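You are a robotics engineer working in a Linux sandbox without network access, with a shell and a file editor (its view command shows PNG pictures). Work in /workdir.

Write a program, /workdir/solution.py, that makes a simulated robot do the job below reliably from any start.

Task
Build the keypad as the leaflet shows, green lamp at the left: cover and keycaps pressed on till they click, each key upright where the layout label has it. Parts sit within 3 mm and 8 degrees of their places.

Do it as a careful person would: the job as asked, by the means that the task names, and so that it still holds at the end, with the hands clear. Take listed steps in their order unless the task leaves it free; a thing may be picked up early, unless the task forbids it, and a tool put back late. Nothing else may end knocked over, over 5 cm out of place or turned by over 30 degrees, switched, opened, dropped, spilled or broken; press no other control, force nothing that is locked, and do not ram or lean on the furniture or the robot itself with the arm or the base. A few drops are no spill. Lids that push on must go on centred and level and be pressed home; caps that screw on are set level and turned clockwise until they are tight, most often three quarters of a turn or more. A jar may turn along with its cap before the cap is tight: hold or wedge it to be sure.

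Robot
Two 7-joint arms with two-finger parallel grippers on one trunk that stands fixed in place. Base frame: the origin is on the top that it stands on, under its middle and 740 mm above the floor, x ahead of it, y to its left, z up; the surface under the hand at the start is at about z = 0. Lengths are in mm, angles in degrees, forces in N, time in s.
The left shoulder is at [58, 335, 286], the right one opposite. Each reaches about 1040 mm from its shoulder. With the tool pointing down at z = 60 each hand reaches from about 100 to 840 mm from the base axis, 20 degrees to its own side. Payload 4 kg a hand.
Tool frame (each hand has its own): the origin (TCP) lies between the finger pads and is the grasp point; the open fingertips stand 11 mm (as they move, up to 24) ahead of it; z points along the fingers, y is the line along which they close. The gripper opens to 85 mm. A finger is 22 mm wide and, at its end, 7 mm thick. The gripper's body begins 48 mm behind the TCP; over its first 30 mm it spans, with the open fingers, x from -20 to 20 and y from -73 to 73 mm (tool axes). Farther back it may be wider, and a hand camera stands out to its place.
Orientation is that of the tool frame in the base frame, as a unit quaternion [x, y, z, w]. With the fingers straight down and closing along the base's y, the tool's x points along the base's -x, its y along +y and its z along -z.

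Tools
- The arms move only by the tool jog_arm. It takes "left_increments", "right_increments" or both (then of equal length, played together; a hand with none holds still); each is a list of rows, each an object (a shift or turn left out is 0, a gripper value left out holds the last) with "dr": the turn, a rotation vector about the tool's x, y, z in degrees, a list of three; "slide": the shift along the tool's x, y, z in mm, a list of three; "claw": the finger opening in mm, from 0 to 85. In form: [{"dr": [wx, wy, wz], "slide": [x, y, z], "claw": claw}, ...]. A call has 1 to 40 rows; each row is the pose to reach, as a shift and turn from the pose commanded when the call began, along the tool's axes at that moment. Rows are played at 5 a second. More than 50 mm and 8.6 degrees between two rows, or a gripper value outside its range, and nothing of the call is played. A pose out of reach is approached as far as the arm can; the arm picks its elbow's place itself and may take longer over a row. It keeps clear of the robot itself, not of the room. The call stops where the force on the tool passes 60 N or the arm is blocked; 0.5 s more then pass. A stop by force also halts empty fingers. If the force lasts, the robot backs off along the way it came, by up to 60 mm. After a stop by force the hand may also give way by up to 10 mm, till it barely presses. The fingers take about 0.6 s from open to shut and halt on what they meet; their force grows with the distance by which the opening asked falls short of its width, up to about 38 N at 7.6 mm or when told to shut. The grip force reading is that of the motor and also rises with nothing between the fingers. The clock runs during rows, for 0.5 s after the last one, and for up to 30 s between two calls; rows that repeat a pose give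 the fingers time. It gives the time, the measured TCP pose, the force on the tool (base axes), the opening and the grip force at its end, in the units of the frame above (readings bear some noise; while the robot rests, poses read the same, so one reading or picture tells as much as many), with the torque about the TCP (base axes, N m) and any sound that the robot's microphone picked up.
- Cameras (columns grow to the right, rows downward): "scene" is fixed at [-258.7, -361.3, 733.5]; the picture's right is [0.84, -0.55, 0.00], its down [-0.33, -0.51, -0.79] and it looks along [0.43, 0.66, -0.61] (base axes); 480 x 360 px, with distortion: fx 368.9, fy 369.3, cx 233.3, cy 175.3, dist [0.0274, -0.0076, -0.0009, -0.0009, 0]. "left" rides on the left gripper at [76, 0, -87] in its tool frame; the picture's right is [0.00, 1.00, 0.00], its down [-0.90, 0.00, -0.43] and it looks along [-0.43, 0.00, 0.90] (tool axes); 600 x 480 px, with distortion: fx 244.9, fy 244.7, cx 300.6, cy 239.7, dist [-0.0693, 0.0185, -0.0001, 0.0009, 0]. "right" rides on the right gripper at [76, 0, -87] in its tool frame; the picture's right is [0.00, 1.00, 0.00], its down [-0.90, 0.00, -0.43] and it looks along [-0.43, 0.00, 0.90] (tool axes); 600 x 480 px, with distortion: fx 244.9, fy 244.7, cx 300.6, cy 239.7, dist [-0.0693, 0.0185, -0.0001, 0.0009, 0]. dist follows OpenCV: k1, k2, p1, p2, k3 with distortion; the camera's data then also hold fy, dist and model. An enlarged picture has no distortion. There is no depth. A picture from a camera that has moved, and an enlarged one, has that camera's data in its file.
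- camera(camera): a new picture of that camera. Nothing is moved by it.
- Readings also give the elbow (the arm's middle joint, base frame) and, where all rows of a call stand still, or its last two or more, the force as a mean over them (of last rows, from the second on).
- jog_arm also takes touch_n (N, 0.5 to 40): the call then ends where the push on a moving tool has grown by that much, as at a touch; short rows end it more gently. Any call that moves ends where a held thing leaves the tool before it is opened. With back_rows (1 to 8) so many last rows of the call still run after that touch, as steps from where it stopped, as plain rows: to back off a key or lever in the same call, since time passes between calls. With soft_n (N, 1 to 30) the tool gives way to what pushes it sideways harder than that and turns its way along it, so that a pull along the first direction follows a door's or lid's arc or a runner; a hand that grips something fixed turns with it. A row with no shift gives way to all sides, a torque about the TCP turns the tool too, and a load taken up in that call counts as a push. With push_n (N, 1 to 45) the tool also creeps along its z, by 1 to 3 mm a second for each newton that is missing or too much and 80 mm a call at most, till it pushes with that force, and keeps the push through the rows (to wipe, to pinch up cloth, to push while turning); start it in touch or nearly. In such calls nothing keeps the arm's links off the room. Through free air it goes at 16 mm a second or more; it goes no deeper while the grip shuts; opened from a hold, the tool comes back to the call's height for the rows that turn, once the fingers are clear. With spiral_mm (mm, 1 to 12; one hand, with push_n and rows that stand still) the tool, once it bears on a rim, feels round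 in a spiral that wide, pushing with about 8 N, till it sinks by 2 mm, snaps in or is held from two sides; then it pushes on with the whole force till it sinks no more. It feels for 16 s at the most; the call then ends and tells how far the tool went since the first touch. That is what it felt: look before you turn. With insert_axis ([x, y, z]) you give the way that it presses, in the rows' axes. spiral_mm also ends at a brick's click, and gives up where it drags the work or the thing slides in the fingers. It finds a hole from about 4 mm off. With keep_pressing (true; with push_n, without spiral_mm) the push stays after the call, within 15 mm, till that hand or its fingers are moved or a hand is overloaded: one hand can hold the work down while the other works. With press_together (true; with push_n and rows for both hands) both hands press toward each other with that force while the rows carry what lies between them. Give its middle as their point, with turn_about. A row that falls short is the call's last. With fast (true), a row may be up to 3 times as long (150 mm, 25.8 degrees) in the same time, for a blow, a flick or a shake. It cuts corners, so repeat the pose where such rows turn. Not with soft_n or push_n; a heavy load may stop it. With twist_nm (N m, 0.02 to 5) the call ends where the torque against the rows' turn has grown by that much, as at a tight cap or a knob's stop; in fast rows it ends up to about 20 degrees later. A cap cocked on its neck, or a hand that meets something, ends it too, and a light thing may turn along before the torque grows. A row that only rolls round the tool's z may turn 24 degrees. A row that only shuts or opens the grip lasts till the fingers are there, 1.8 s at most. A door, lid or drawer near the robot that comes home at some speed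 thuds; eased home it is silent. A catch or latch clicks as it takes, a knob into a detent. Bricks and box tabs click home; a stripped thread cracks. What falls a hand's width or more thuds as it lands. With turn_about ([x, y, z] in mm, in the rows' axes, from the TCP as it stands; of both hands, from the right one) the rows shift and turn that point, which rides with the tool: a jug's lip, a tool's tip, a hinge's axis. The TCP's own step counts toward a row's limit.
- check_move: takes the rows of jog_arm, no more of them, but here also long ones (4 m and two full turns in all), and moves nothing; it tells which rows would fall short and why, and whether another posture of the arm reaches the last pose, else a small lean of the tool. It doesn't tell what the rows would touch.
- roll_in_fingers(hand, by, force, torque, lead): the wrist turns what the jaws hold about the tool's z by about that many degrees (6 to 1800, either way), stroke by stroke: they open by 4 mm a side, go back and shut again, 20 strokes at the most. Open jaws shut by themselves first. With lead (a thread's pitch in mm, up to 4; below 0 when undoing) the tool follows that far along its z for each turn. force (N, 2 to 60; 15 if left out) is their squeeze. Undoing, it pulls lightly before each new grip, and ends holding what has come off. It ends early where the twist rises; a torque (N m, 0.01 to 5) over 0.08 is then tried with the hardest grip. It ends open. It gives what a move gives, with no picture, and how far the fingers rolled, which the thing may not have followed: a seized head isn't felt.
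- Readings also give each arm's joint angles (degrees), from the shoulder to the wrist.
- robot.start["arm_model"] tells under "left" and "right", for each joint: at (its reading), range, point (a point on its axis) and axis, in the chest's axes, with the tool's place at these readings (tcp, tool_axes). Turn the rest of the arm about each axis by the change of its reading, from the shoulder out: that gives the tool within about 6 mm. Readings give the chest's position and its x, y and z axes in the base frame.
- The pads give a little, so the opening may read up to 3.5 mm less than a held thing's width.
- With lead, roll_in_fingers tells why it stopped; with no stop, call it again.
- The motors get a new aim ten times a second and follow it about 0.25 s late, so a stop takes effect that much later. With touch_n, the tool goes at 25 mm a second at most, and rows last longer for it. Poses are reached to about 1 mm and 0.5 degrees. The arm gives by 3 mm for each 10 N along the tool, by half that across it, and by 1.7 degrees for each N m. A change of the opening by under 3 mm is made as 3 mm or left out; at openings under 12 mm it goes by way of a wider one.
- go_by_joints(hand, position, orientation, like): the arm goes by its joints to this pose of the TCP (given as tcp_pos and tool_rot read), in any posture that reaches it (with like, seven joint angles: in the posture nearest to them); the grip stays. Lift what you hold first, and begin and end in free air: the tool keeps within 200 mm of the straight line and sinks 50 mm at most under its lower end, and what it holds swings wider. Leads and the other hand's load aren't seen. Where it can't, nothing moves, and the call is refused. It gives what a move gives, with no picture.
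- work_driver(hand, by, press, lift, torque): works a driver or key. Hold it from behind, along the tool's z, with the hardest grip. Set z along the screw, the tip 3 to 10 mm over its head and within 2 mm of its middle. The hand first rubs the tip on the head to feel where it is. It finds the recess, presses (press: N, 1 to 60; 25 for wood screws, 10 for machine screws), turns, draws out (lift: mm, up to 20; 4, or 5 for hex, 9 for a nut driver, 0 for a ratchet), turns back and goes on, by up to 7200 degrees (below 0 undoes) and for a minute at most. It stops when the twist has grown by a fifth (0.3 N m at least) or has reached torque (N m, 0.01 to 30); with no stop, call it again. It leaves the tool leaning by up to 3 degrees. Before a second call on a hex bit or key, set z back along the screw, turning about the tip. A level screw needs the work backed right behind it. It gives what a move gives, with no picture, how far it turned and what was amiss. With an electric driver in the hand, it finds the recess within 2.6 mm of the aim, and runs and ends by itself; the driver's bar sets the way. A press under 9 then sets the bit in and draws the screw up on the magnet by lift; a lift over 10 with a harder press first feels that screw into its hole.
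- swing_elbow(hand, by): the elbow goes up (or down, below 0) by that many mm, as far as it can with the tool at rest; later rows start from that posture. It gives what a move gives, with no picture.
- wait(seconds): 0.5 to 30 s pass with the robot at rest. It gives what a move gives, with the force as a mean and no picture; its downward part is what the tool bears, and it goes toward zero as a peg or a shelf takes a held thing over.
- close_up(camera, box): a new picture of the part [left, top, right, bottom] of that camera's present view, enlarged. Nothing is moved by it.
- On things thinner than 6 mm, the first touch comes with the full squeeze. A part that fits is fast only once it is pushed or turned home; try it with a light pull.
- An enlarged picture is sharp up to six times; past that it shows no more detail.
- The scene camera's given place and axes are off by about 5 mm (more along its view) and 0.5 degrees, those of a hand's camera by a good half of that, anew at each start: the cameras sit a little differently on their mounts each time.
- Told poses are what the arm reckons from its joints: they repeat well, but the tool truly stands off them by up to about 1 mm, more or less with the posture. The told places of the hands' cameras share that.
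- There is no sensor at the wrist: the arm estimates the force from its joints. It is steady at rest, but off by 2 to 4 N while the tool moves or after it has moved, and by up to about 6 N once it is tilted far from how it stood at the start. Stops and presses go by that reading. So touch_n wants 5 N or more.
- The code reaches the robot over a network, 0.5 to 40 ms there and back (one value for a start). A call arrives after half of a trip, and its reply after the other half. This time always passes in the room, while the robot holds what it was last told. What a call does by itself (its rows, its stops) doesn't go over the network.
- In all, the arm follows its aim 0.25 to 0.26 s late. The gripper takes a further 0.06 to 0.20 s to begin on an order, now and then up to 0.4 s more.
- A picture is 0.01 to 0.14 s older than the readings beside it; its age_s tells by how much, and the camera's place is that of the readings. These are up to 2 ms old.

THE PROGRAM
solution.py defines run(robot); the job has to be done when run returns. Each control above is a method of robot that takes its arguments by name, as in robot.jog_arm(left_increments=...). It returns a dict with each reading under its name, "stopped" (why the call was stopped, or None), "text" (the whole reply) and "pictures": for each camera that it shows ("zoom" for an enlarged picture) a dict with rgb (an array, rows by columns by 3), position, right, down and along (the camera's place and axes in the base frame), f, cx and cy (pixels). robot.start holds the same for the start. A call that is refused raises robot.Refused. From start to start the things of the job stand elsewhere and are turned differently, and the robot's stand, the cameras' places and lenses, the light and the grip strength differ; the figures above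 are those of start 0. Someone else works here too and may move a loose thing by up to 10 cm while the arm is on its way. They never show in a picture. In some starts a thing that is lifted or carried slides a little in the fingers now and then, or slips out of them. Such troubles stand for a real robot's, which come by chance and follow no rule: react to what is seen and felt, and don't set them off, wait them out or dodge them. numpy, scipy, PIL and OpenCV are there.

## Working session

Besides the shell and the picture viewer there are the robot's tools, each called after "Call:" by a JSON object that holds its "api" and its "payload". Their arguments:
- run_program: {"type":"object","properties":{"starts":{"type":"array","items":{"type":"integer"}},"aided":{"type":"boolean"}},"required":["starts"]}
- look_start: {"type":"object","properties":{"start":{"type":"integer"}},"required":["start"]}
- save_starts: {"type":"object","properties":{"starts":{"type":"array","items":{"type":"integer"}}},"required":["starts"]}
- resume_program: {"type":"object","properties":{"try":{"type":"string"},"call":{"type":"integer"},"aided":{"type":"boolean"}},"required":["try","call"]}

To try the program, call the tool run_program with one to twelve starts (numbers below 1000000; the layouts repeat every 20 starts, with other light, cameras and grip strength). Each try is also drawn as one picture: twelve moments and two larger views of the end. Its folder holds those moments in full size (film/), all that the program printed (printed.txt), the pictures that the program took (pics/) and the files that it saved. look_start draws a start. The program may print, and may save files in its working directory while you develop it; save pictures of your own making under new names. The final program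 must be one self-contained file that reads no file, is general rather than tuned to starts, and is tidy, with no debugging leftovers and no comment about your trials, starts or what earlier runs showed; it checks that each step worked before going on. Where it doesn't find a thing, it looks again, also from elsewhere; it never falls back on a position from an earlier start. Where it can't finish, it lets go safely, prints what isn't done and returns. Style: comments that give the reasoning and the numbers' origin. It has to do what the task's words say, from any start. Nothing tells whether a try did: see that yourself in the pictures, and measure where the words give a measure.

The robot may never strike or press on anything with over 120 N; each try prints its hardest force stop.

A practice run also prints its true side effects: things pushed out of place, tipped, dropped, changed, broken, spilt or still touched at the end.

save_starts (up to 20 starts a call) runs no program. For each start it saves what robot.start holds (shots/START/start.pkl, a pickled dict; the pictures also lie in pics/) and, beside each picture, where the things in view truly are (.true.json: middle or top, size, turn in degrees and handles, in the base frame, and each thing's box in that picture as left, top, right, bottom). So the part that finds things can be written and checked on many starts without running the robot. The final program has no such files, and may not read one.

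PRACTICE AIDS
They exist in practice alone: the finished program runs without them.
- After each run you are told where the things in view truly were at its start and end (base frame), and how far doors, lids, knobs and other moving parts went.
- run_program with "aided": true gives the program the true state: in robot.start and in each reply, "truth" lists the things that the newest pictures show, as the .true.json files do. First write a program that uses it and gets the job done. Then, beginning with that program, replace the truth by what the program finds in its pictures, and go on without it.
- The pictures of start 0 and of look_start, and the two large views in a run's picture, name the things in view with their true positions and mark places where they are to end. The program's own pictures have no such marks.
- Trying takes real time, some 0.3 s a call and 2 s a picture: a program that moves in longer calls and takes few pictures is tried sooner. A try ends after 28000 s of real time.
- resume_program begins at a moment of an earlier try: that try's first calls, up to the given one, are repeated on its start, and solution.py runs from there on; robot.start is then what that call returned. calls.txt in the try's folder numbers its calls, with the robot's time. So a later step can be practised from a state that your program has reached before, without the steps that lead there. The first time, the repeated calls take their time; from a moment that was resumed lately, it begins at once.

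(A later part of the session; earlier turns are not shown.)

```bash
cd /workdir && cat src/30_hand.py
```

```text
# -------------------------------------------------------------------- moving
#
# An "aim" is x, y, z of the TCP, the hand's yaw and its pitch. At yaw 0 the
# camera is on the robot's side of the hand; a pitch below 0 leans the wrist
# toward the camera's side. The yaw is not wrapped, as the wrist has its stops.

UPPER_ARM, FOREARM, WRIST_TO_TCP = 421.0, 314.5, 309.5      # from the arm model
POSTS = np.array([[60, 330, 55], [60, -330, 55], [10, 0, 60]])  # x, y, radius: columns, mast
# Balls (x, y, z, radius in the tool's frame) round fingers, knuckles, camera and wrist.
HAND_BALLS = np.array([[0, 25, 0, 20], [0, -25, 0, 20], [0, 42, -62, 30], [0, -42, -62, 30],
                       [76, 0, -100, 32], [0, 0, -160, 50], [0, 0, -300, 65]], float)
CAMERA_MOUNT = frame(76, 0, -87, pitch=-25.5) @ frame(yaw=90)   # from the robot's description
LEAFLET_TOP = 275.0
FREE_HEIGHT = 90.0      # TCP height at which open fingers clear the keypad by 15 mm


def tool_axes(yaw, pitch):
    """The tool's rotation matrices for arrays of yaw and pitch."""
    cy, sy, cp, sp = (f(np.radians(angle)) for angle in (yaw, pitch) for f in (np.cos, np.sin))
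    return np.stack([np.stack([-cp * cy, -sy, -sp * cy], axis=-1),
                     np.stack([-cp * sy, cy, -sp * sy], axis=-1),
                     np.stack([sp, 0 * sp, -cp], axis=-1)], axis=-2)


def tool_at(aim):
    tool = frame(*aim[:3])
    tool[:3, :3] = tool_axes(aim[3], aim[4])
    return tool


def aim_for(tool, near_yaw):
    """The aim for a tool pose; of the yaws that mean the same, the one nearest to near_yaw."""
    yaw = np.degrees(np.arctan2(-tool[0, 1], tool[1, 1]))
    return np.r_[tool[:3, 3], near_yaw + wrap(yaw - near_yaw),
                 np.degrees(np.arctan2(tool[2, 0], -tool[2, 2]))]


def raised(aim, by):
    return aim + (0, 0, by, 0, 0)


def corner_angle(first, second, opposite):
    """The angle between two sides of a triangle, in radians."""
    return np.arccos(np.clip((first ** 2 + second ** 2 - opposite ** 2) / (2 * first * second), -1, 1))


class Link:
    """The robot with its newest readings and all that it has heard."""

    def __init__(self, robot):
        self.robot, self.readings, self.sounds = robot, robot.start, []

    def call(self, control, **arguments):
        try:
            reply = getattr(self.robot, control)(**arguments)
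        except self.robot.Refused as refusal:
            raise Setback(f"{control} was refused: {refusal}") from None
        if "left_tcp_pos" in reply:
            self.readings = reply
        self.sounds += str(reply.get("heard") or "").replace(",", " ").split()
        return reply

    @property
    def snaps(self):
        return self.sounds.count("snap")

    @property
    def latched(self):
        """How many parts were heard to snap home, and not to pop out again."""
        return self.snaps - self.sounds.count("pop")


class Hand:
    def __init__(self, link, side):
        self.link, self.side = link, side
        self.sign = 1 if side == "left" else -1
        self.shoulder = np.array([60.0, 330.0 * self.sign, 286.0])
        self.lens = Lens(link.call("camera", camera=side)["pictures"][side])
        self.mount_error, self.gain = np.eye(4), np.ones(3)
        self.jig = None         # as this arm finds it: each stands up to 1 mm off its readings
        self.leaflet = 380.0    # x from which on tall things may stand
        self.load = np.zeros((0, 4))    # balls round what it holds
        self.random = np.random.default_rng(0)

    def reading(self, name):
        return self.link.readings[f"{self.side}_{name}"]

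    @property
    def tool(self):
        tool = frame(*self.reading("tcp_pos"))
        tool[:3, :3] = Rotation.from_quat(self.reading("tool_rot")).as_matrix()
        return tool

    @property
    def heading(self):
        """The direction from the shoulder to the hand."""
        x, y, _ = self.reading("tcp_pos") - self.shoulder
        return float(np.degrees(np.arctan2(y, x)))

    @property
    def aim(self):
        # The last joint is at 0 when the camera points away from the shoulder.
        return aim_for(self.tool, self.heading - 180 - self.sign * self.reading("joint angles")[6])

    # --- planning

    def aim_for(self, tool, thing=np.eye(4)):
        """The aim for a tool pose, with the yaw that is within the wrist's stops.

        An aim has no roll; leaving that out does not move `thing`, a pose in the tool's frame.
        """
        x, y, _ = tool[:3, 3] - WRIST_TO_TCP * tool[:3, 2] - self.shoulder
        aim = aim_for(tool, np.degrees(np.arctan2(y, x)) - 180)
        aim[:3] += (tool @ thing - tool_at(aim) @ thing)[:3, 3]
        return aim

    def margins(self, aims, load=None):
        """For each aim, the room (about in mm) that is left to each of the arm's limits."""
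        axes = tool_axes(aims[..., 3], aims[..., 4])
        across, fingers = axes[..., 1], axes[..., 2]
        wrist = aims[..., :3] - WRIST_TO_TCP * fingers - self.shoulder
        span, flat = np.linalg.norm(wrist, axis=-1), np.linalg.norm(wrist[..., :2], axis=-1)

        # The wrist's joints with the elbow up: the bend stops at 117, the twist at 175 degrees.
        heading, rise = np.arctan2(wrist[..., 1], wrist[..., 0]), np.arctan2(wrist[..., 2], flat)
        slope = rise - corner_angle(span, FOREARM, UPPER_ARM)
        forearm = np.stack([np.cos(slope) * np.cos(heading), np.cos(slope) * np.sin(heading),
                            np.sin(slope)], axis=-1)
        bend = np.degrees(np.arccos(np.clip((forearm * fingers).sum(axis=-1), -1, 1)))
        hinge = np.cross(forearm, fingers)
        twist = np.degrees(np.arctan2((np.cross(across, hinge) * fingers).sum(axis=-1),
                                      (hinge * across).sum(axis=-1)))
        upright = aims[..., 3] - np.degrees(heading)
        twist = np.maximum(abs(upright + 180), abs(upright + wrap(twist - upright) + 180))

        # Near the upright, the upper arm's two turning joints line up and may swap their parts.
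        lean = 90 - np.degrees(rise + corner_angle(span, UPPER_ARM, FOREARM))

        # The arm must pass the mast, and hand and load the posts and the leaflet,
        # which leans back by 1 in 2.
        mast = POSTS[2, :2] - self.shoulder[:2]
        share = np.clip(wrist[..., :2] @ mast / flat ** 2, 0, 1)[..., None]
        to_mast = np.linalg.norm(share * wrist[..., :2] - mast, axis=-1)
        balls = np.vstack([HAND_BALLS, self.load if load is None else load])
        x, y, z = np.moveaxis(aims[..., :3, None] + axes @ balls[:, :3].T, -2, 0)
        to_posts = [(np.hypot(x - px, y - py) - radius - balls[:, 3]).min(axis=-1)
                    for px, py, radius in POSTS]
        to_leaflet = np.maximum(0.89 * (self.leaflet + 0.5 * z - x), z - LEAFLET_TOP) - balls[:, 3]
        # The wrist reaches 235 to 730 mm from the shoulder.
        return np.stack([span - 255, 712 - span, 3 * (110 - bend), 2 * (160 - twist), 5 * (lean - 10),
                         to_mast - 90, *to_posts, to_leaflet.min(axis=-1)], axis=-1)

    def effort(self, start, aims):
        """About the number of rows that it takes to get there."""
        way = aims - start
        return np.hypot(np.linalg.norm(way[..., :3], axis=-1) / 45,
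                        np.linalg.norm(way[..., 3:], axis=-1) / 8)

    def route(self, start, goal, load=None):
        """The straight way if it is free, else a short one with two bends, or None.

        The bends are bred: the best ways of each round are varied for the next, ever
        less. A loaded hand keeps its pitch, so that the load stays level. Where an
        end is already close to a limit, the way may come just as close to it.
        """
        load = self.load if load is None else load
        floor = np.minimum(self.margins(np.array([start, goal]), load).min(axis=0) - 2, 0)

        def room(ways):
            """At 18 points of each leg."""
            samples = np.linspace(ways[:, :-1], ways[:, 1:], 18, axis=2)
            return (self.margins(samples, load) - floor).min(axis=-1).reshape(len(ways), -1)

        best = np.linspace(start, goal, 4)[None]
        if room(best).min() >= 0:
            return best[0, [0, -1]]
        for share in 0.8 ** np.arange(9):
            ways = best[self.random.integers(len(best), size=300)]
            ways[:, 1:-1] += (self.random.normal(size=(300, 2, 5)) * share
                              * (130, 130, 50, 50, 0 if len(load) else 12))
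            ways[..., 2] = np.maximum(ways[..., 2], min(start[2], goal[2]))
            ways[..., 4] = np.clip(ways[..., 4], -40, 40)
            ways = np.vstack([best, ways])
            rooms = room(ways)
            least = np.minimum(rooms.min(axis=1), 0)
            # The arm cuts corners by up to 25 mm, so that much room is worth a detour.
            cost = (self.effort(ways[:, :-1], ways[:, 1:]).sum(axis=1) + 100 * (least < 0) - least
                    + np.maximum(25 - rooms, 0).mean(axis=1))
            best = ways[np.argsort(cost)[:20]]
        return best[0] if room(best)[0].min() >= 0 else None

    def way_to(self, goal, height=FREE_HEIGHT):
        """The route() from above where the hand is to above the goal, at this height at least."""
        start, end = self.aim, goal.copy()
        start[2], end[2] = max(start[2], height), max(end[2], height)
        return self.route(start, end)

    def vantage(self, points, distance, unlike=(), lean=10):
        """An aim from which the camera sees all these points past the fingers, or None.

        It looks from another side than the aims in `unlike`, and if it can at the
        pitch `lean`: at 10 degrees it looks straight down.
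        """
        yaw, pitch, far, right, up = (a.ravel() for a in np.meshgrid(
            np.arange(-480.0, 120, 15), [10.0, -3, 22, -16, -28], distance * np.array([1, 1.2, 1.5]),
            [0, -0.3, 0.3], [0, -0.15, 0.2]))
        axes = tool_axes(yaw, pitch)
        # The part of the picture that is free of the fingers lies 0.29 focal lengths above
        # its middle. The points go there, or a little aside if the arm has no room for that.
        sight = unit(np.c_[right, -0.29 - up, np.ones(len(up))]) @ CAMERA_MOUNT[:3, :3].T
        eye = points.mean(axis=0) - far[:, None] * np.einsum("nij,nj->ni", axes, sight)
        aims = np.c_[eye - axes @ CAMERA_MOUNT[:3, 3], yaw, pitch]
        x, y, z = np.moveaxis((points - eye[:, None]) @ axes @ CAMERA_MOUNT[:3, :3], -1, 0)
        seen = ((abs(x) < 1.1 * z) & (y > -0.92 * z) & (y < 0.12 * z)).all(axis=1)
        room = self.margins(aims).min(axis=-1)
        cost = (self.effort(self.aim, aims) + 0.8 * abs(pitch - lean) + 60 * far / distance
                + 80 * np.hypot(right, up) + 0.3 * np.clip(40 - room, 0, None))
        for other in unlike:
            alike = np.exp(-(wrap(yaw - other[3]) / 70) ** 2 - ((pitch - other[4]) / 40) ** 2)
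            cost += np.where(alike > 0.92, np.inf, 90 * alike)
        cost[~seen | (room < 0) | (aims[:, 2] < FREE_HEIGHT)] = np.inf
        return next((aims[index] for index in np.argsort(cost)[:100:10]
                     if np.isfinite(cost[index]) and self.way_to(aims[index]) is not None), None)

    # --- acting

    def jog(self, rows, **guard):
        """Plays the rows; False if they ended at the touch that was asked for."""
        reply = self.link.call("jog_arm", **{f"{self.side}_increments": rows}, **guard)
        if reply["stopped"] and not (guard and "changed by" in reply["stopped"]):
            raise Setback(reply["stopped"])
        return not reply["stopped"]

    def path(self, aims, step):
        """A row's aim for every `step` mm or 8 degrees on straight lines through these aims."""
        path = [self.aim]
        for aim in aims:
            way = aim - path[-1]
            count = max(np.linalg.norm(way[:3]) / step, np.linalg.norm(way[3:]) / 8)
            path += list(np.linspace(path[-1], aim, int(count) + 2)[1:])
        return path[1:]

    def follow(self, path, claw=None, **guard):
        """Plays a path and comes to rest; False at a touch.

        Rows count from the pose last commanded. Taking the measured pose for
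        that makes every call correct what the last one missed.
        """
        rows, tool = [], self.tool
        for aim in [*path, path[-1]]:
            shift = between(tool, tool_at(aim))
            turn = Rotation.from_matrix(shift[:3, :3]).as_rotvec(degrees=True)
            rows.append({"slide": shift[:3, 3].tolist(), "dr": turn.tolist(),
                         **({} if claw is None else {"claw": claw})})
        if not self.jog(rows, **guard):
            return False
        if abs(self.aim - path[-1]).max() > 6:
            raise Setback(f"the {self.side} arm fell short of its aim")
        return True

    def go(self, *aims, claw=None, step=15.0, **guard):
        """A short move through these aims; False at a touch."""
        return self.follow(self.path(aims, step), claw, **guard)

    def settle(self, aim):
        """Goes to a nearby aim, and corrects for the joints' friction, which leaves up to 1 mm."""
        for _ in range(4):
            self.go(aim)
            if (abs(self.aim - aim) <= (0.35, 0.35, 0.6, 0.15, 0.3)).all():
                return

    def shift(self, *corners, step, **guard):
        """On straight lines through these offsets from the pose commanded; False at a touch."""
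        way = [np.zeros(3)]
        for corner in corners:
            count = int(np.linalg.norm(corner - way[-1]) / step) + 1
            way += list(np.linspace(way[-1], corner, count + 1)[1:])
        slides = np.array(way[1:] + way[-1:]) @ self.tool[:3, :3]
        return self.jog([{"slide": slide.tolist()} for slide in slides], **guard)

    def lift(self, by, step=15.0, **guard):
        return self.shift((0, 0, by), step=step, **guard)

    def feel_down(self, depth, step=0.7):
        """Down by this much, or till it touches; True if it did.

        The arm follows 0.25 s late, so at 0.7 mm a row it pushes 3 N further than it felt.
        """
        return not self.lift(-depth, step, touch_n=6)

    def feel_round(self):
        """Feels in a spiral for the place where what is held sinks in, pushing with 8 N."""
        reply = self.link.call("jog_arm", **{f"{self.side}_increments": [{}] * 2},
                               push_n=8, spiral_mm=5, insert_axis=(-self.tool[2, :3]).tolist())
        if "left the tool" in (reply["stopped"] or ""):
            raise Setback(reply["stopped"])

    def claw(self, opening):
        """Opens or shuts the fingers; twice if a sheet that gives way is taken for lost."""
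        rows = [{"claw": opening}] * 2
        if self.link.call("jog_arm", **{f"{self.side}_increments": rows})["stopped"]:
            self.jog(rows)

    def unwind(self):
        """Turns the arm by its joints if shoulder or wrist are bent over backward.

        They reach the same poses like that, but soon run into their stops.
        """
        joints = self.reading("joint angles")
        if abs(joints[0] + self.sign * self.heading) > 90 or joints[5] < -30:
            # On such a way the tool may sink by 50 mm, and it has to clear the leaflet.
            height = LEAFLET_TOP + 105
            self.lift(max(height - self.aim[2], 1), step=30)
            place = self.shoulder + 430 * frame(yaw=self.heading)[:3, 0]
            tool = tool_at([*place[:2], height, self.heading - 180, 0])
            self.link.call("go_by_joints", hand=self.side, position=tool[:3, 3].tolist(),
                           orientation=Rotation.from_matrix(tool[:3, :3]).as_quat().tolist(),
                           like=[-self.sign * self.heading, 25, 0, 85, 0, 70, 0])

    def raise_elbow(self):
        """The elbow drifts sideways on long ways; the arm's reach is reckoned with it on top."""
        tool = self.tool
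        axis = unit(tool[:3, 3] - WRIST_TO_TCP * tool[:3, 2] - self.shoulder)
        elbow, top = (unit(np.cross(axis, way)) for way in (self.reading("elbow") - self.shoulder, (0, 0, 1)))
        if elbow @ top < np.cos(np.radians(12)):
            self.link.call("swing_elbow", hand=self.side, by=300)

    def travel(self, goal, height=FREE_HEIGHT, claw=None):
        """Up to this height if below it, over to the goal, and down to it."""
        if not len(self.load):
            self.unwind()
        way = self.way_to(goal, height)
        if way is None:
            raise Setback(f"there is no free way for the {self.side} arm")
        path = self.path([*way, goal], 45)
        for leg in np.array_split(path, len(path) // 14 + 1):
            if self.aim[2] > height - 3:
                self.raise_elbow()
            self.follow(leg, claw)
        self.raise_elbow()

    def park(self):
        """Beside its shoulder, above all on the table and out of the other arm's way."""
        self.travel(np.array([200.0, 730.0 * self.sign, 300.0, -180.0, 0.0]), 200, claw=85)

    def picture(self, points=None):
        """A picture, enlarged round these points if there are any."""
        tool, opening = self.tool, self.reading("width")
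        if points is None:
            picture = self.link.call("camera", camera=self.side)["pictures"][self.side]
        else:
            uv = self.lens.pixels(moved(np.linalg.inv(tool @ CAMERA_MOUNT @ self.mount_error), points))
            uv = np.clip(uv, 0, self.lens.size)
            # Up to six times, with 12 px to spare and in the picture's own shape.
            size = self.lens.size * np.clip(((np.ptp(uv, axis=0) + 24) / self.lens.size).max(), 1 / 6, 1)
            corner = np.clip((uv.min(axis=0) + uv.max(axis=0) - size) / 2, 0, self.lens.size - size)
            box = [int(edge) for edge in (*corner, *(corner + size))]
            picture = self.link.call("close_up", camera=self.side, box=box)["pictures"]["zoom"]
        return View(picture, self.mount_error, self.gain, tool, opening)
```

```bash
cd /workdir && sed -n 1,330p src/40_job.py
```

```text
# ------------------------------------------------------------------ gripping

@dataclass(frozen=True)
class Hold:
    """How a part is taken by its sides."""
    wide: float     # opening to come down over it
    shut: float     # opening asked for
    held: float     # opening that then reads
    loose: float    # opening to let go
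    corner: float   # height of the fingertips' lowest corner over its underside
    looks: tuple    # heights of its underside for the looks before it is set down
    low: float      # the same when it is let go


HOLDS = {
    # Rigid parts get the full 38 N, with the fingertips just clear of the table.
    PLATE: Hold(63, 45, 56, 64, 2.0, (31, 21), 10.5),
    COVER: Hold(63, 45, 56, 64, 2.5, (40, 30), 19.5),
    # 3 mm under its width gives 18 N, which doesn't buckle it. The rack leaves room
    # under the sheets; over the plate the fingertips stop just short of its rim.
    CIRCUIT: Hold(64, 46, 49, 58, -4.0, (40, 29.5), 24.7),
    # The rubber only bears its weight when squeezed to half its width. Its holes are
    # then too narrow for the pins, so it is let go just above them and spreads as it falls.
    DOMES: Hold(64, 24, 25, 62, -4.5, (40, 28.7), 28.7),
    # Held high, and opened by little, the fingers stay clear of the neighbours 9 mm away.
    KEY: Hold(32, 0, 17, 22, 6.5, (41,), 32.0),
}


def tool_on(turn, pitch, along, corner, opening):
    """The tool's pose on a thing, with the fingertips `along` mm from its middle toward the camera.

    The fingertips are 22 mm wide; when pitched, one corner leads.
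    """
    axes, tip = tool_axes(turn, pitch), tip_ahead(opening)
    sin, cos = np.sin(np.radians(pitch)), np.cos(np.radians(pitch))
    x, y, _ = -along * frame(yaw=turn)[:3, 0] - axes @ (-11 * sin, 0, tip)
    return tool_at([x, y, corner + tip * cos + 11 * abs(sin), turn, pitch])


def grips_on(part):
    """The ways to take a part, each with a cost (as rows of travel) for being less sure."""
    hold = HOLDS[part]
    if part is KEY:
        # The more the hand leans toward its camera, the flatter that sees the legend.
        pitches = {10: 0, -12: 0, 20: 5, -22: 10, 30: 14, -32: 25}
        return [(cost, tool_on(turn, pitch, 0, hold.corner, hold.held))
                for turn in (0, 90, 180, 270) for pitch, cost in pitches.items()]
    # 42 mm from the middle is between the rack's bars, and from there the camera
    # sees both ends of the part if the hand leans back by about 20 degrees.
    pitches = {-20: 0, -12: 6, -28: 12, -4: 14, 8: 22, 18: 28, -34: 30}
    return [(cost, tool_on(turn, pitch, 42, hold.corner, hold.held))
            for turn in (0, 180) for pitch, cost in pitches.items()]


def fingertip_on(turn, pitch):
    """The pose of the shut fingers with their tip on a point: its leading corner, if they lean."""
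    sin, cos = np.sin(np.radians(pitch)), np.cos(np.radians(pitch))
    return tool_on(turn, pitch, np.sign(pitch) * 11 * (1 - abs(sin)) * cos, 0, 0)


def balls_round(part, grip):
    """Balls in the tool's frame that enclose a part held by this grip."""
    reach = part.half[0] - part.half[1] / 2
    centres = grid(np.linspace(-reach, reach, 7), [0], part.top / 2)[0]
    return np.c_[moved(np.linalg.inv(grip), centres), np.full(7, 1.25 * part.half[1])]


# ------------------------------------------------------------------- the job

TRIES = 10


class Builder:
    def __init__(self, robot):
        self.link = Link(robot)
        self.hands = [Hand(self.link, side) for side in ("left", "right")]
        self.hand = self.hands[0]   # the one at work; the other is parked
        self.jig = None             # roughly; each hand has its own finer pose for it
        self.keypad = NEST          # the keypad's middle on the jig
        self.legends = None
        self.overviews = []         # wide pictures, the newest first
        self.places = {}            # where each long part was last seen or put
        self.keys = {}              # the same for each slot's key
        self.looked_in_vain = []    # slots and poses at which their key was not seen from close by
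        self.tray = None
        self.taken = None           # the part in the hand, and the aim and the snaps at its pick-up
        self.failed = []            # the grips that have been used in the present step
        self.snaps = 0              # how many there were before that step

    # --- looking

    def take(self, hand):
        """Makes this the hand at work."""
        if hand is not self.hand:
            self.hand.park()
            self.hand = hand
        if hand.jig is None and self.jig is not None:
            self.calibrate()

    def look(self, points, distance, unlike=(), zoom=True):
        """A picture of these points from above, by the hand at work if it can; else None."""
        for hand in sorted(self.hands, key=lambda hand: hand is not self.hand):
            aim = hand.vantage(points, distance, unlike)
            if aim is not None:
                self.take(hand)
                hand.travel(aim, claw=85)
                return hand.picture(points if zoom else None)
        return None

    def overview(self, x, y):
        view = self.look(grid([x - 110, x + 110], [y - 250, y + 250]).reshape(-1, 3), 400, zoom=False)
        if view is not None:
            self.overviews.insert(0, view)
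        return view

    def find_jig(self):
        """Looks along the table, at the distance where the arms work best."""
        for x, y in itertools.product((280, 430, 150), (330, -30, 680, -380)):
            view = self.overview(x, y)
            for pose in search(view, JIG, 0, (x, y), 400) if view else ():
                self.jig = pose
                for hand in self.hands:     # the leaflet's foot is 155 mm or more behind the nest
                    hand.leaflet = (pose @ NEST)[0, 3] + 155
                return
        raise Stuck("the jig was not found")

    def calibrate(self):
        """Calibrates the camera of the hand at work on the jig, and reads the label."""
        hand, aims = self.hand, []

        def view_of(points, distance, lean):
            aim = hand.vantage(points.reshape(-1, 3), distance, aims, lean)
            if aim is None:
                return None
            aims.append(aim)
            hand.travel(aim, claw=85)
            return hand.picture(points.reshape(-1, 3))

        for _ in range(4):
            whole = view_of(moved(self.jig, JIG.box(12)), 230, 10)
            # With the keypad in its nest, search() can no longer tell the jig's way round.
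            sighting = whole and next(search(whole, JIG, 0, self.jig[:3, 3], 30),
                                      refine(whole, JIG, self.jig))
            if sighting is not None:
                break
        else:
            raise Setback(f"the {hand.side} camera gets no good view of the jig")
        jig = frame(*sighting[:2, 3], 0, numbers(sighting)[3])
        # Close views of its two ends, some leaning, tell the camera's turn from the jig's.
        views = [view_of(moved(jig, grid([70 * end, 155 * end], [-85, 85], JIG.top)), 130, lean)
                 for end, lean in ((-1, 10), (-1, -16), (1, -16), (1, 10))]
        views = [whole, *filter(None, views + [view_of(moved(jig, JIG.box(12)), 230, 10)])]
        hand.mount_error, jig = calibrate(views, sighting)

        # The blank head of the label shows what this camera makes of white.
        blank = moved(jig, grid(np.linspace(-20, 100, 25), [-14, -17], JIG.top))
        for view in views:
            view.pose = view.told @ hand.mount_error
        white = np.median(np.vstack([view.colours(blank)[view.shows(blank)] for view in views]), axis=0)
        hand.gain = hand.gain * PAPER / white
        if self.legends is None:
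            aims.clear()
            self.legends = Legends(view_of(moved(jig, LABEL[:, :3]), 150, 10) or whole, jig)
        hand.jig = self.jig = jig

    def leads(self, part):
        """Poses at which a long part may lie, either way round.

        First the last known, then those in old and in new overviews.
        """
        if part in self.places:
            yield self.places[part]
        middle = self.places.get(part, self.jig)[:2, 3]
        spots = [middle] + sorted(
            (np.array([x, self.jig[1, 3] + y]) for x in (100, 340) for y in (-250, 0, 250, 480)),
            key=lambda spot: np.linalg.norm(spot - middle))
        old = [] if part in self.places else list(self.overviews)
        for view in itertools.chain(old, (self.overview(*spot) for spot in spots)):
            for level in self.levels(part) if view else ():
                yield from filter(self.is_no_decoy, search(
                    view, part, level, self.jig[:3, 3] + (0, 100, 0), 520, refine))

    def is_no_decoy(self, pose):
        """The label, the robot's foot and the other kit beyond the tray can pass for a long part.

        So can a wider thing, which then seems to float above the rack's height.
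        """
        x, y, z = between(self.jig, pose)[:3, 3]
        return not (abs(x) < 20 and abs(y + 41) < 12) and pose[0, 3] > -70 and x < 380 and z < 44

    def levels(self, part):
        """Heights to try: as laid out; once handled, also on the table, the jig and the rack."""
        if part not in self.places:
            return [part.store]
        return sorted((0, 14, 26), key=lambda level: abs(level - self.places[part][2, 3]))

    def find(self, part):
        """A long part's pose, and the picture from close above that shows it."""
        for lead in self.leads(part):
            view = self.look(moved(lead, part.box(22)), 170)
            if view is None:
                continue
            for pose in itertools.chain([confirm(view, part, lead)],
                                        search(view, part, lead[2, 3], lead[:3, 3], 110)):
                if (pose is None or not self.is_no_decoy(pose)
                        or view.shows(moved(pose, part.outline[:, :3])).mean() < 0.9):
                    continue
                # Gloss and shade can make the plate and the circuit sheet equally bright.
                if part in (DOMES, COVER) or is_printed(view, part, pose) == (part is CIRCUIT):
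                    self.places[part] = pose
                    return pose, view
        raise Stuck(f"the {part.name} was not found")

    # --- handling

    def plan(self, part, grips, *poses):
        """Of these grips the best one with which a hand can bring a part through these poses."""
        choices = []
        for hand, (cost, grip) in itertools.product(self.hands, grips):
            aims = np.array([hand.aim_for(pose @ grip) for pose in poses])
            room = min(hand.margins(raised(aims, up)).min() for up in (0, 40))
            if room > -10:      # at a pinch: every margin has 15 mm or more to spare
                cost += (0.3 * hand.effort(np.vstack([hand.aim, aims[:-1]]), aims).sum()
                         + 0.5 * max(30 - room, 0) + 60 * (room < 0) + 40 * (hand is not self.hand)
                         + 20 * sum(np.allclose(grip, other) for other in self.failed))
                choices.append((cost, hand, grip, aims))
        for _, hand, grip, aims in sorted(choices, key=lambda choice: choice[0]):
            aims[:, 2] = FREE_HEIGHT
            if hand.route(aims[0], aims[-1], balls_round(part, grip)) is not None:
                return hand, grip
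        raise Setback(f"no hand can reach the {part.name} and its place")

    def seize(self, part, grip, pose):
        """Comes down over a part from just above, grips it and lifts it.

        Gives the grip as it came about.
        """
        hand, hold = self.hand, HOLDS[part]
        aim = hand.aim_for(pose @ grip)
        if not hand.go(raised(aim, 16), aim, step=3, touch_n=9):
            if hand.aim[2] > aim[2] + 2:
                raise Setback(f"the fingers met something over the {part.name}")
            hand.lift(1.0)
        self.taken, hand.load = (part, hand.aim, self.link.snaps), balls_round(part, grip)
        hand.claw(hold.shut)
        # Closing, the fingers draw the part to their middle and square to them.
        slip = between(hand.tool @ np.linalg.inv(grip), pose)[:3, 3]
        slip -= grip[:3, 1] * (slip @ grip[:3, 1])
        hand.lift(12, step=4)
        self.check_grip(part)
        return between(frame(*slip), grip)

    def check_grip(self, part):
        # The dome sheet's squeeze is under 7 N; the others hold the fingers apart.
        gap = self.hand.reading("width") - HOLDS[part].held
        if abs(gap) > 2.5 or self.hand.reading("grasp_force") < 2.5:
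            raise Setback(f"the {part.name} is not in the fingers")

    def let_go(self, part):
        self.hand.claw(HOLDS[part].loose)
        self.taken, self.hand.load = None, np.zeros((0, 4))

    def recover(self):
        """Empties the hand safely: what it still holds goes back to where it was taken.

        A part that has snapped home meanwhile stays, as it would take the keypad along.
        """
        hand = self.hand
        if self.taken:
            part, aim, snaps = self.taken
            if self.link.snaps == snaps:
                with contextlib.suppress(Setback):
                    self.check_grip(part)
                    hand.travel(raised(aim, 12))
                    hand.feel_down(12)
            self.let_go(part)
        hand.lift(max(FREE_HEIGHT - hand.aim[2], 1))

    def persist(self, what, step):
        """Repeats a step till it finds its work done."""
        self.failed, self.snaps = [], self.link.snaps
        for _ in range(TRIES):
            try:
                if step():
                    return
            except Setback as setback:
                print(f"{what}: {setback}; trying again")
                self.recover()
        raise Stuck(f"{what} did not work in {TRIES} tries")

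    def fingertip_over(self, top, turns=(0, 90, 180, 270), pitches=(0, -10, 10, -20, 20, -30, 30)):
        """Brings the shut fingertips over a pose on the jig; gives the aim at which they touch it.

        They stand as flat on it as the arm's reach allows.
        """
        grips = [(abs(pitch), fingertip_on(turn, pitch)) for turn in turns for pitch in pitches]
        hand, grip = self.plan(KEY, grips, self.jig @ top)
        self.take(hand)
        self.failed.append(grip)
        aim = hand.aim_for(hand.jig @ top @ grip)
        # Where the hand is already, 12 mm clear the tops of the keys.
        near = np.linalg.norm((aim - hand.aim)[:2]) < 20
        hand.travel(raised(aim, 12), aim[2] + 12 if near else FREE_HEIGHT, claw=0)
        return aim

    def press(self, aim, due, drag):
        """Presses down from this aim till `due` parts in all have snapped home; True if they stay.

        The arm gives 1 mm for 3 N, so the depth past the touch sets the force: 7 mm
        for about 20 N, then more, up to the 45 N that a push fit may need. On the
        way, at about 6 N, the fingertips draw the thing aside by `drag`.
        """
        hand, depth = self.hand, 7
        hand.go(raised(aim, 2), step=6)
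        hand.shift((0, 0, -4.5), (*drag, -4.5), (*drag, -4.5), (*drag, -2 - depth), step=1.5)
        while self.link.latched < due and hand.reading("force")[2] < 44 and depth < 20:
            hand.lift(-3, step=1.5)
            depth += 3
        hand.lift(depth + 12, step=3)
        return self.link.latched >= due

    def press_home(self, top, due):
        """press() on a pose on the keypad, in several ways if need be.

        If the cover's skirt bears on the dome sheet's edge, it pops up again. Drawing
        it 2 or 3 mm to each side in turn lets the skirt drop round the sheet. That can
        also happen under a key, which is why the clicks are counted from the start.
        """
        aim = self.fingertip_over(self.keypad @ top)
```

```bash
cd /workdir && sed -n 330,640p src/40_job.py; cat dev/suffix.py; cat dev/l.sh
```

```text
        aim = self.fingertip_over(self.keypad @ top)
        sides = [self.jig[:2, axis] * sign for axis in (1, 0) for sign in (1, -1)]
        drags = [(0, 0)] + [far * side for far in (2, 3) for side in sides]
        return any(self.press(aim, due, drag) for drag in drags)

    # --- the four layers

    def offset(self, part):
        """Looks at a long part: its pose, and frame()'s numbers for how it lies off its place."""
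        pose, view = self.find(part)
        seat = sight_jig(view, self.hand.jig) @ self.keypad @ frame(z=part.seat)
        return pose, numbers(between(seat, pose))

    def lay(self, part):
        """One look at a long part: True if it is in its place, else it is brought there."""
        pose, off = self.offset(part)
        # Hung up on a pin or a guide, a part's middle is at least 3 mm too high. A thick part can
        # seem 2.4 mm high and 3.5 degrees tilted when a strip of its flank is taken for its top.
        if (abs(off) < (2.2, 2.2, 2.0 if part in SHEETS else 3.0, 1.5, 1.6, 5.0)).all():
            # The cover's skirt has to go round the dome sheet, which has 1 mm of play on the
            # pins. Set down on its edge, the cover snaps home but pops up again.
            share = {PLATE: 1, DOMES: 0.65}.get(part, 0)
            self.keypad = self.keypad @ frame(share * off[0], share * off[1], 0, share * off[3])
            return True
        if part in SHEETS and (abs(off[:4]) < (12, 12, 10, 5)).all():
            self.coax(part, off)
        else:
            self.carry(part, pose)
        return False

    def carry(self, part, pose):
        """Takes a long part where it was seen and lays it in its place."""
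        hand, grip = self.plan(part, grips_on(part), pose, self.jig @ self.keypad @ frame(z=part.seat))
        self.take(hand)
        self.failed.append(grip)
        hand.travel(raised(hand.aim_for(pose @ grip), 24), claw=HOLDS[part].wide)
        pose = measure(hand.picture(moved(pose, part.box(15))), part, pose, (4, 4, 2, 2, 1, 1), 5)
        if pose is None:
            raise Setback(f"the {part.name} is no longer where it was")
        self.set_down(part, self.seize(part, grip, pose))

    def set_down(self, part, grip):
        """Carries a long part to its place, and lowers it from look to look."""
        hand, hold = self.hand, HOLDS[part]
        width = hold.held / 49 if part is DOMES else 1.0
        jig = hand.jig
        hand.travel(hand.aim_for(jig @ self.keypad @ frame(z=hold.looks[0]) @ grip))
        for height in hold.looks:
            place = self.keypad @ frame(z=height)
            for _ in range(3):
                was = hand.aim_for(jig @ place @ grip, np.linalg.inv(grip))
                if abs(was - hand.aim).max() > 2:
                    hand.go(was)
                self.check_grip(part)
                view = hand.picture(moved(jig @ place, part.box(30)))
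                pose = measure(view, part, view.tool @ np.linalg.inv(grip), (4, 2, 3, 2, 3, 2),
                               8 if part in SHEETS else 6, width)
                if pose is None:
                    raise Setback(f"the {part.name} is not seen in the fingers")
                view.blinds.append((pose, *part.box(2)[[0, -1]]))
                jig, grip = sight_jig(view, jig), between(pose, view.tool)
                aim = hand.aim_for(jig @ place @ grip, np.linalg.inv(grip))
                if abs(aim - was).max() < 2:
                    break
        hand.settle(aim)
        if hold.low < height:
            hand.feel_down(height - hold.low + hand.aim[2] - aim[2])
        self.let_go(part)
        self.places[part] = jig @ self.keypad @ frame(z=part.seat)
        hand.lift(15, step=5)

    def coax(self, sheet, off):
        """Slides a sheet that hangs on its pins toward its place with a fingertip, till it falls in.

        Lying on the plate it is too thin to be picked up again. If it is turned, the
        finger goes on the end that is further off. It stands between four domes, and
        has to push them with its broad side: the narrow one slips through.
        """
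        x = 0 if abs(off[3]) < 0.4 else 3 * KEY_PITCH * np.sign(off[1] * off[3])
        top = moved(self.keypad @ frame(z=sheet.seat) @ frame(*off), (x, 0, sheet.top))
        way = (moved(self.keypad, (x, 0, 0)) - top) * (1, 1, 0)
        aim = self.fingertip_over(frame(*top), (0, 180) if abs(way[1]) > abs(way[0]) else (90, 270), [0])
        hand = self.hand
        hand.settle(raised(aim, 6))
        # The smooth sheet is dragged with about 4 N on it. The rubber is only pushed
        # sideways: pressed down while it is tilted, it may wedge itself in the other.
        hand.lift(-7.5 if sheet is CIRCUIT else -5.5, step=1)
        # 2.5 mm more for the finger's play between the domes and for the arm's give.
        way = hand.jig[:3, :3] @ (way + 2.5 * unit(way))
        hand.shift(way, step=np.linalg.norm(way) / 11)
        hand.lift(20, step=5)

    def close_cover(self):
        """Lays the cover and presses its middle till it clicks and stays; failing that, lays it anew."""
        if not self.lay(COVER):
            return False
        if self.press_home(frame(z=COVER.seat + COVER.top + 1), 1):
            return True
        self.carry(COVER, self.find(COVER)[0])
        return False

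    def follow_cover(self):
        """Finds the stems again: being pressed on shifts the cover by up to 2 mm."""
        _, off = self.offset(COVER)
        if (abs(off[:4]) > 4).any():
            raise Setback("the cover is not seen in its place")
        self.keypad = self.keypad @ frame(*off[:2], 0, off[3])
        return True

    # --- the keys

    def find_tray(self):
        """The middle of the largest patch of the tray's blue beside the jig."""
        points = moved(self.jig, grid(np.arange(-480, 480, 6.0), np.arange(-300, 300, 6.0), KEY.store))
        x, y, _ = self.jig[:3, 3]
        for side in (-300, 300):
            self.overview(x, y + side)
            blue = np.max([likeness(view.colours(points), TRAY_BLUE) * view.shows(points)
                           for view in self.overviews], axis=0)
            # In a square of its size, the tray gives a share of 0.15 or more, blue print 0.01.
            share = cv2.GaussianBlur(cv2.blur(blue, (41, 41)), (0, 0), 3)
            if share.max() > 0.05:
                break
        return points[np.unravel_index(share.argmax(), share.shape)]

    def floor_round(self, spot):
        """A grid of points at the height at which a loose key would stand on each."""
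        ticks = np.arange(-170, 170, 0.7)
        floor = grid(spot[0] + ticks, spot[1] + ticks, KEY.store)
        for pose, part, level in ((self.jig, JIG, JIG.top), (self.jig @ self.keypad, COVER, KEY.seat + 1)):
            floor[(abs(moved(np.linalg.inv(pose), floor)[..., :2]) < part.half).all(axis=-1), 2] = level
        return floor

    def find_key(self, slot):
        """Looks for a slot's key, from two sides because of gloss, and notes all keys that it sees."""
        if self.tray is None:
            self.tray = self.find_tray()
        last = self.keys.pop(slot)[:3, 3] if slot in self.keys else self.tray
        # Each spot with half the side of the square to be seen: the tray whole, then
        # its quarters from closer by, the jig, and the table round about.
        spots = [(last, 115), (self.tray, 115),
                 *((self.tray + 75 * frame(yaw=turn)[:3, 0], 65) for turn in range(45, 360, 90)),
                 (self.jig[:3, 3], 115),
                 *((last + 190 * frame(yaw=turn)[:3, 0], 115) for turn in range(0, 360, 60))]
        for spot, half in spots:
            aims = []
            square = grid((-half, half), (-half, half), KEY.store + KEY.top) + (*spot[:2], 0)
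            for _ in range(2):
                view = self.look(square.reshape(-1, 3), 2.2 * half, aims)
                if view is None:
                    break
                aims.append(self.hand.aim)
                self.note_keys(view, spot)
                if slot in self.keys:
                    return
        raise Stuck("a keycap was not found standing upright")

    def note_keys(self, view, spot):
        """Notes the keys that a view shows round a spot; the label's own print doesn't count."""
        found = [(agreement, doubt, poses)
                 for agreement, doubt, poses in self.legends.scan(view, self.floor_round(spot))
                 if (abs(between(self.jig, poses[0])[:2, 3] - (0, -41)) > (126, 45)).any()]
        if not found:
            return
        scores = np.array([agreement - doubt for agreement, doubt, _ in found])
        # From afar, other print can pass for a key: each close look in vain counts against a spot.
        for slot, pose in self.looked_in_vain:
            scores[:, slot] -= [0.05 * (np.linalg.norm((poses[slot] - pose)[:2, 3]) < 10)
                                for _, _, poses in found]
        # Keys score 0.75 to 0.95, the tray's rim and other lines under 0.65.
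        scores *= scores > np.maximum(0.7, scores.max(axis=1, keepdims=True) - 0.02)
        for index, slot in zip(*linear_sum_assignment(scores, maximize=True)):
            if scores[index, slot] > 0:
                self.keys[slot] = found[index][2][slot]

    def read_key(self, view, slot, guess, radius, swing, known=True):
        """The pose of a slot's key near a guess, or None.

        A legend agrees by 0.7 or more even under gloss, other things by 0.5 at the
        most. Gloss can hide colour and bar, so they don't count for a `known` key.
        """
        agreement, doubt, poses = self.legends.match(view, guess, radius, swing)
        scores = agreement - (0 if known else doubt)
        return poses[slot] if scores[slot] > max(0.58, scores.max() - 0.03) else None

    def bring_key(self, slot):
        """Takes a slot's key and leaves it resting on its stem."""
        hold, place = HOLDS[KEY], self.keypad @ stem_of(slot)
        hand, grip = self.plan(KEY, grips_on(KEY), self.keys[slot], self.jig @ place)
        self.take(hand)
        self.failed.append(grip)
        hand.travel(raised(hand.aim_for(self.keys[slot] @ grip), 20),
                    claw=hold.loose if self.on_stem(slot) else hold.wide)
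        view = hand.picture(moved(self.keys[slot], KEY.box(14)))
        pose = self.read_key(view, slot, self.keys[slot], 8, 18, known=False)
        if pose is None:
            self.looked_in_vain.append((slot, self.keys[slot]))
            self.find_key(slot)
            raise Setback("the keycap is not seen where it was")
        grip = self.seize(KEY, grip, pose)

        hover = hand.jig @ place @ frame(z=hold.looks[0] - KEY.seat)
        hand.travel(hand.aim_for(hover @ grip))
        self.check_grip(KEY)
        view = hand.picture(moved(hover, KEY.box(14)))
        held = view.tool @ np.linalg.inv(grip)
        pose = self.read_key(view, slot, held, 8, 12)
        if pose is not None:    # else gloss hides it; the fingers' opening tells that it is there
            # The fingers keep it square, but it may slide. Having slid down, it seems to have
            # come toward the camera; it is really further along the line of sight.
            sight = moved(pose, (0, 0, KEY.top)) - view.pose[:3, 3]
            nearer = max((held - pose)[:2, 3] @ sight[:2], 0)
            held[:3, 3] = pose[:3, 3] + sight * nearer / (sight[:2] @ sight[:2])
            grip = between(held, view.tool)
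        low = raised(hand.aim_for(hover @ grip), hold.low - hold.looks[0])
        hand.settle(raised(low, 7))
        # The socket takes the stem from 2 mm off. Further off, the key bears on
        # the stem's top 4 mm too early, and has to feel its way on.
        if hand.feel_down(hand.aim[2] - low[2]) and hand.aim[2] > low[2] + 1.5:
            hand.feel_round()
            if hand.aim[2] > low[2] + 3 and self.link.snaps == self.snaps:
                raise Setback("the keycap does not go onto its stem")
        self.let_go(KEY)
        self.keys[slot] = hand.jig @ place @ frame(z=1)
        hand.lift(18, step=6)

    def on_stem(self, slot):
        """Whether a slot's key was last seen or put on its stem."""
        off = numbers(between(self.jig @ self.keypad @ stem_of(slot), self.keys[slot]))
        return (abs(off[:4]) < (5, 5, 5, 12)).all()

    def seen_on_stem(self, view, slot):
        """How far from its stem this view shows a slot's key upright, or None if it doesn't."""
        stem = self.hand.jig @ self.keypad @ stem_of(slot) @ frame(z=0.5)
        pose = self.read_key(view, slot, stem, 4, 12)
        return None if pose is None else between(stem, pose)[:2, 3]

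    def missing(self, slots):
        """Those slots whose key is not seen on its stem from any of three sides."""
        aims = []
        while slots and len(aims) < 3:
            view = self.look(moved(self.jig @ self.keypad @ frame(z=KEY.seat), COVER.box(10)), 150, aims)
            aims.append(self.hand.aim)
            slots = [slot for slot in slots if not view or self.seen_on_stem(view, slot) is None]
        return slots

    def mount(self, slot):
        """Brings a slot's key if it is not on its stem yet, looks at it there and presses it home."""
        if slot not in self.keys:
            self.find_key(slot)
        off = None
        if not self.on_stem(slot):
            self.bring_key(slot)
            off = self.seen_on_stem(self.hand.picture(moved(self.keys[slot], KEY.box(14))), slot)
        if off is not None:
            # Each key shows where the stems really are, to 0.5 mm; the next ones profit by it.
            self.keypad = self.keypad @ frame(*0.4 * off)
        elif self.missing([slot]):
            self.find_key(slot)
            raise Setback("the keycap is not seen on its stem")
        # A key that may have clicked is not pulled at. If a click is still wanting then,
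        # the presses on the next keys go on trying for it.
        if (self.press_home(stem_of(slot) @ frame(z=KEY.top + 1), slot + 2)
                or self.link.snaps > self.snaps):
            return True
        self.bring_key(slot)
        return False

    def steps(self):
        """The leaflet's steps: a name and a function for persist() each."""
        yield "calibrating on the jig", lambda: self.calibrate() is None
        for part in (PLATE, CIRCUIT, DOMES):
            yield f"laying the {part.name}", lambda part=part: self.lay(part)
        yield "laying and pressing the cover", self.close_cover
        yield "checking the cover", self.follow_cover
        for slot, (row, column) in enumerate(SLOTS):
            yield f"key {column + 1} of the {('far', 'near')[row]} row", lambda slot=slot: self.mount(slot)

    def verdict(self):
        """A last look at all keys, and a count of the clicks."""
        wrong = [slot + 1 for slot in self.missing(range(len(SLOTS)))]
        if wrong:
            return f"Not done: keys {wrong}, in the leaflet's order, are not seen in their places."
        if self.link.latched <= len(SLOTS):
            return "Not done: the cover or a key was not heard to click and stay."
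        return "The keypad is built."


def run(robot):
    builder = Builder(robot)
    step = "finding the jig"
    try:
        builder.hands[1].park()
        builder.find_jig()
        for step, work in builder.steps():
            builder.persist(step, work)
        print(builder.verdict())
    except (Stuck, Setback) as reason:
        print(f"Stopped: {reason}. Not done: {step}, and all that follows it.")
    try:
        builder.recover()
        builder.hand.park()
    except Setback as reason:
        print(f"The hand is not parked: {reason}")


# ---- development only
import pickle as _pk, traceback as _tb, time as _time
np.set_printoptions(suppress=True, precision=2, linewidth=200)
_LOG = []
_T = {}
def log(*a):
    _LOG.append(' '.join(str(x) for x in a))
class _Rec:
    def __init__(s, robot):
        s._r = robot; s.start = robot.start; s.Refused = robot.Refused; s.calls = []
    def __getattr__(s, name):
        def f(**kw):
            r = getattr(s._r, name)(**kw)
            c = dict(r)
            if c.get('pictures'):
                c['pictures'] = {k: {**p, 'rgb': cv2.imencode('.png', p['rgb'])[1]} for k, p in c['pictures'].items()}
            s.calls.append((name, kw, c))
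            n = len(s.calls); _T['n'] = n
            if r.get('truth'): _T['truth'] = r['truth']
            if 'time' in r:
                h = 'right' if ('right_increments' in kw or kw.get('hand') == 'right') else 'left'
                extra = [l for l in r['text'].split('\n') if not l.startswith(('left_', 'right_', 'chest', 'time', 'left joints', 'right joints'))]
                rows = kw.get(h + '_increments', [])
                T = np.eye(4); T[:3, :3] = Rotation.from_quat(r[h + '_tool_rot']).as_matrix(); T[:3, 3] = r[h + '_tcp_pos']
                log(f'   #{n} t={r["time"]:.1f} {h[0]} {name if name != "jog_arm" else len(rows)}', aim_for(T, -180), 'F', r[h + '_force'], 'w', r[h + '_width'], r[h + '_grasp_force'],
                    'j', [round(j) for j in r[h + '_joint angles']], ' | '.join(e[:110] if 'changed by' in e else e[:400] for e in extra))
            else:
                log(f'   #{n} {name}', kw.get('box', ''))
            return r
        return f
def _truth(name, near=None):
    out = [t for t in _T.get('truth', []) if name in t['name']]
    if near is not None: out = sorted(out, key=lambda t: np.linalg.norm(np.array(t['centre'][:2]) - near[:2]))[:1]
    return [(t['centre'], t['yaw'], t['tilt'], t['foot_top_z']) for t in out]
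_measure = measure
def measure(view, part, guess, spread, reach, width=1.0):
    p = _measure(view, part, guess, spread, reach, width)
    if reach != 8 or p is not None:
        log('  measure', part.name, reach, None if p is None else numbers(p), '' if p is None else ('vs guess', numbers(between(guess, p))), _truth(part.name.split()[0]) if part is not JIG else '')
    return p
_sight = sight_jig
def sight_jig(view, jig):
    p = _sight(view, jig); log('  sight_jig', numbers(between(jig, p))[:4]); return p
_cal = calibrate
def calibrate(views, s):
    e, j = _cal(views, s); log('  calibrate', numbers(e), numbers(j @ NEST)); return e, j
_read = Builder.read_key
def _rk(self, view, slot, guess, radius, swing, known=True):
    sc, db, ps = self.legends.match(view, guess, radius, swing)
    if not known: sc = sc - db
    log('  read', slot, '%.2f other %.2f' % (sc[slot], np.delete(sc, slot).max()), numbers(ps[slot]), 'vs guess', numbers(between(guess, ps[slot]))[[0, 1, 3]], _truth('keycap', guess[:3, 3]))
    return _read(self, view, slot, guess, radius, swing, known)
Builder.read_key = _rk
_note = Builder.note_keys
def _nk(self, *a):
    _note(self, *a); log('  keys', {int(k): numbers(v)[:4].round().astype(int).tolist() for k, v in sorted(self.keys.items())}, 'gain', self.hand.gain)
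Builder.note_keys = _nk
_persist = Builder.persist
def _ps(self, what, step):
    log('==', what); _persist(self, what, step)
Builder.persist = _ps
_print = print
def print(*a):
    log('!!', *a); _print('#%s' % _T.get('n'), *a)
_run = run
def run(robot):
    rec = _Rec(robot); t0 = _time.time()
    try:
        (globals().get('probe') or _run)(rec)
    except Exception:
        print(_tb.format_exc())
    finally:
        _print('calls', len(rec.calls), 'real s', round(_time.time() - t0))
        open('log.txt', 'w').write('\n'.join(_LOG) + '\n')
        if True:
            _pk.dump((robot.start, rec.calls), open('calls.pkl', 'wb'))
#!/bin/bash
# l.sh run from to : log lines between two call numbers
f=$(ls -d /workdir/runs/$1 | head -1)/log.txt
awk -v a=$2 -v b=$3 '{ if (match($0,/^   #[0-9]+/)) n=substr($0,5,RLENGTH-4)+0; if (n>=a && n<=b) print }' $f | sed -e 's/stopped in row \([0-9]*\) ([a-z]* hand): the force on the tool changed.*/TOUCH \1/' -e 's/  */ /g' | cut -c1-${4:-330}
```

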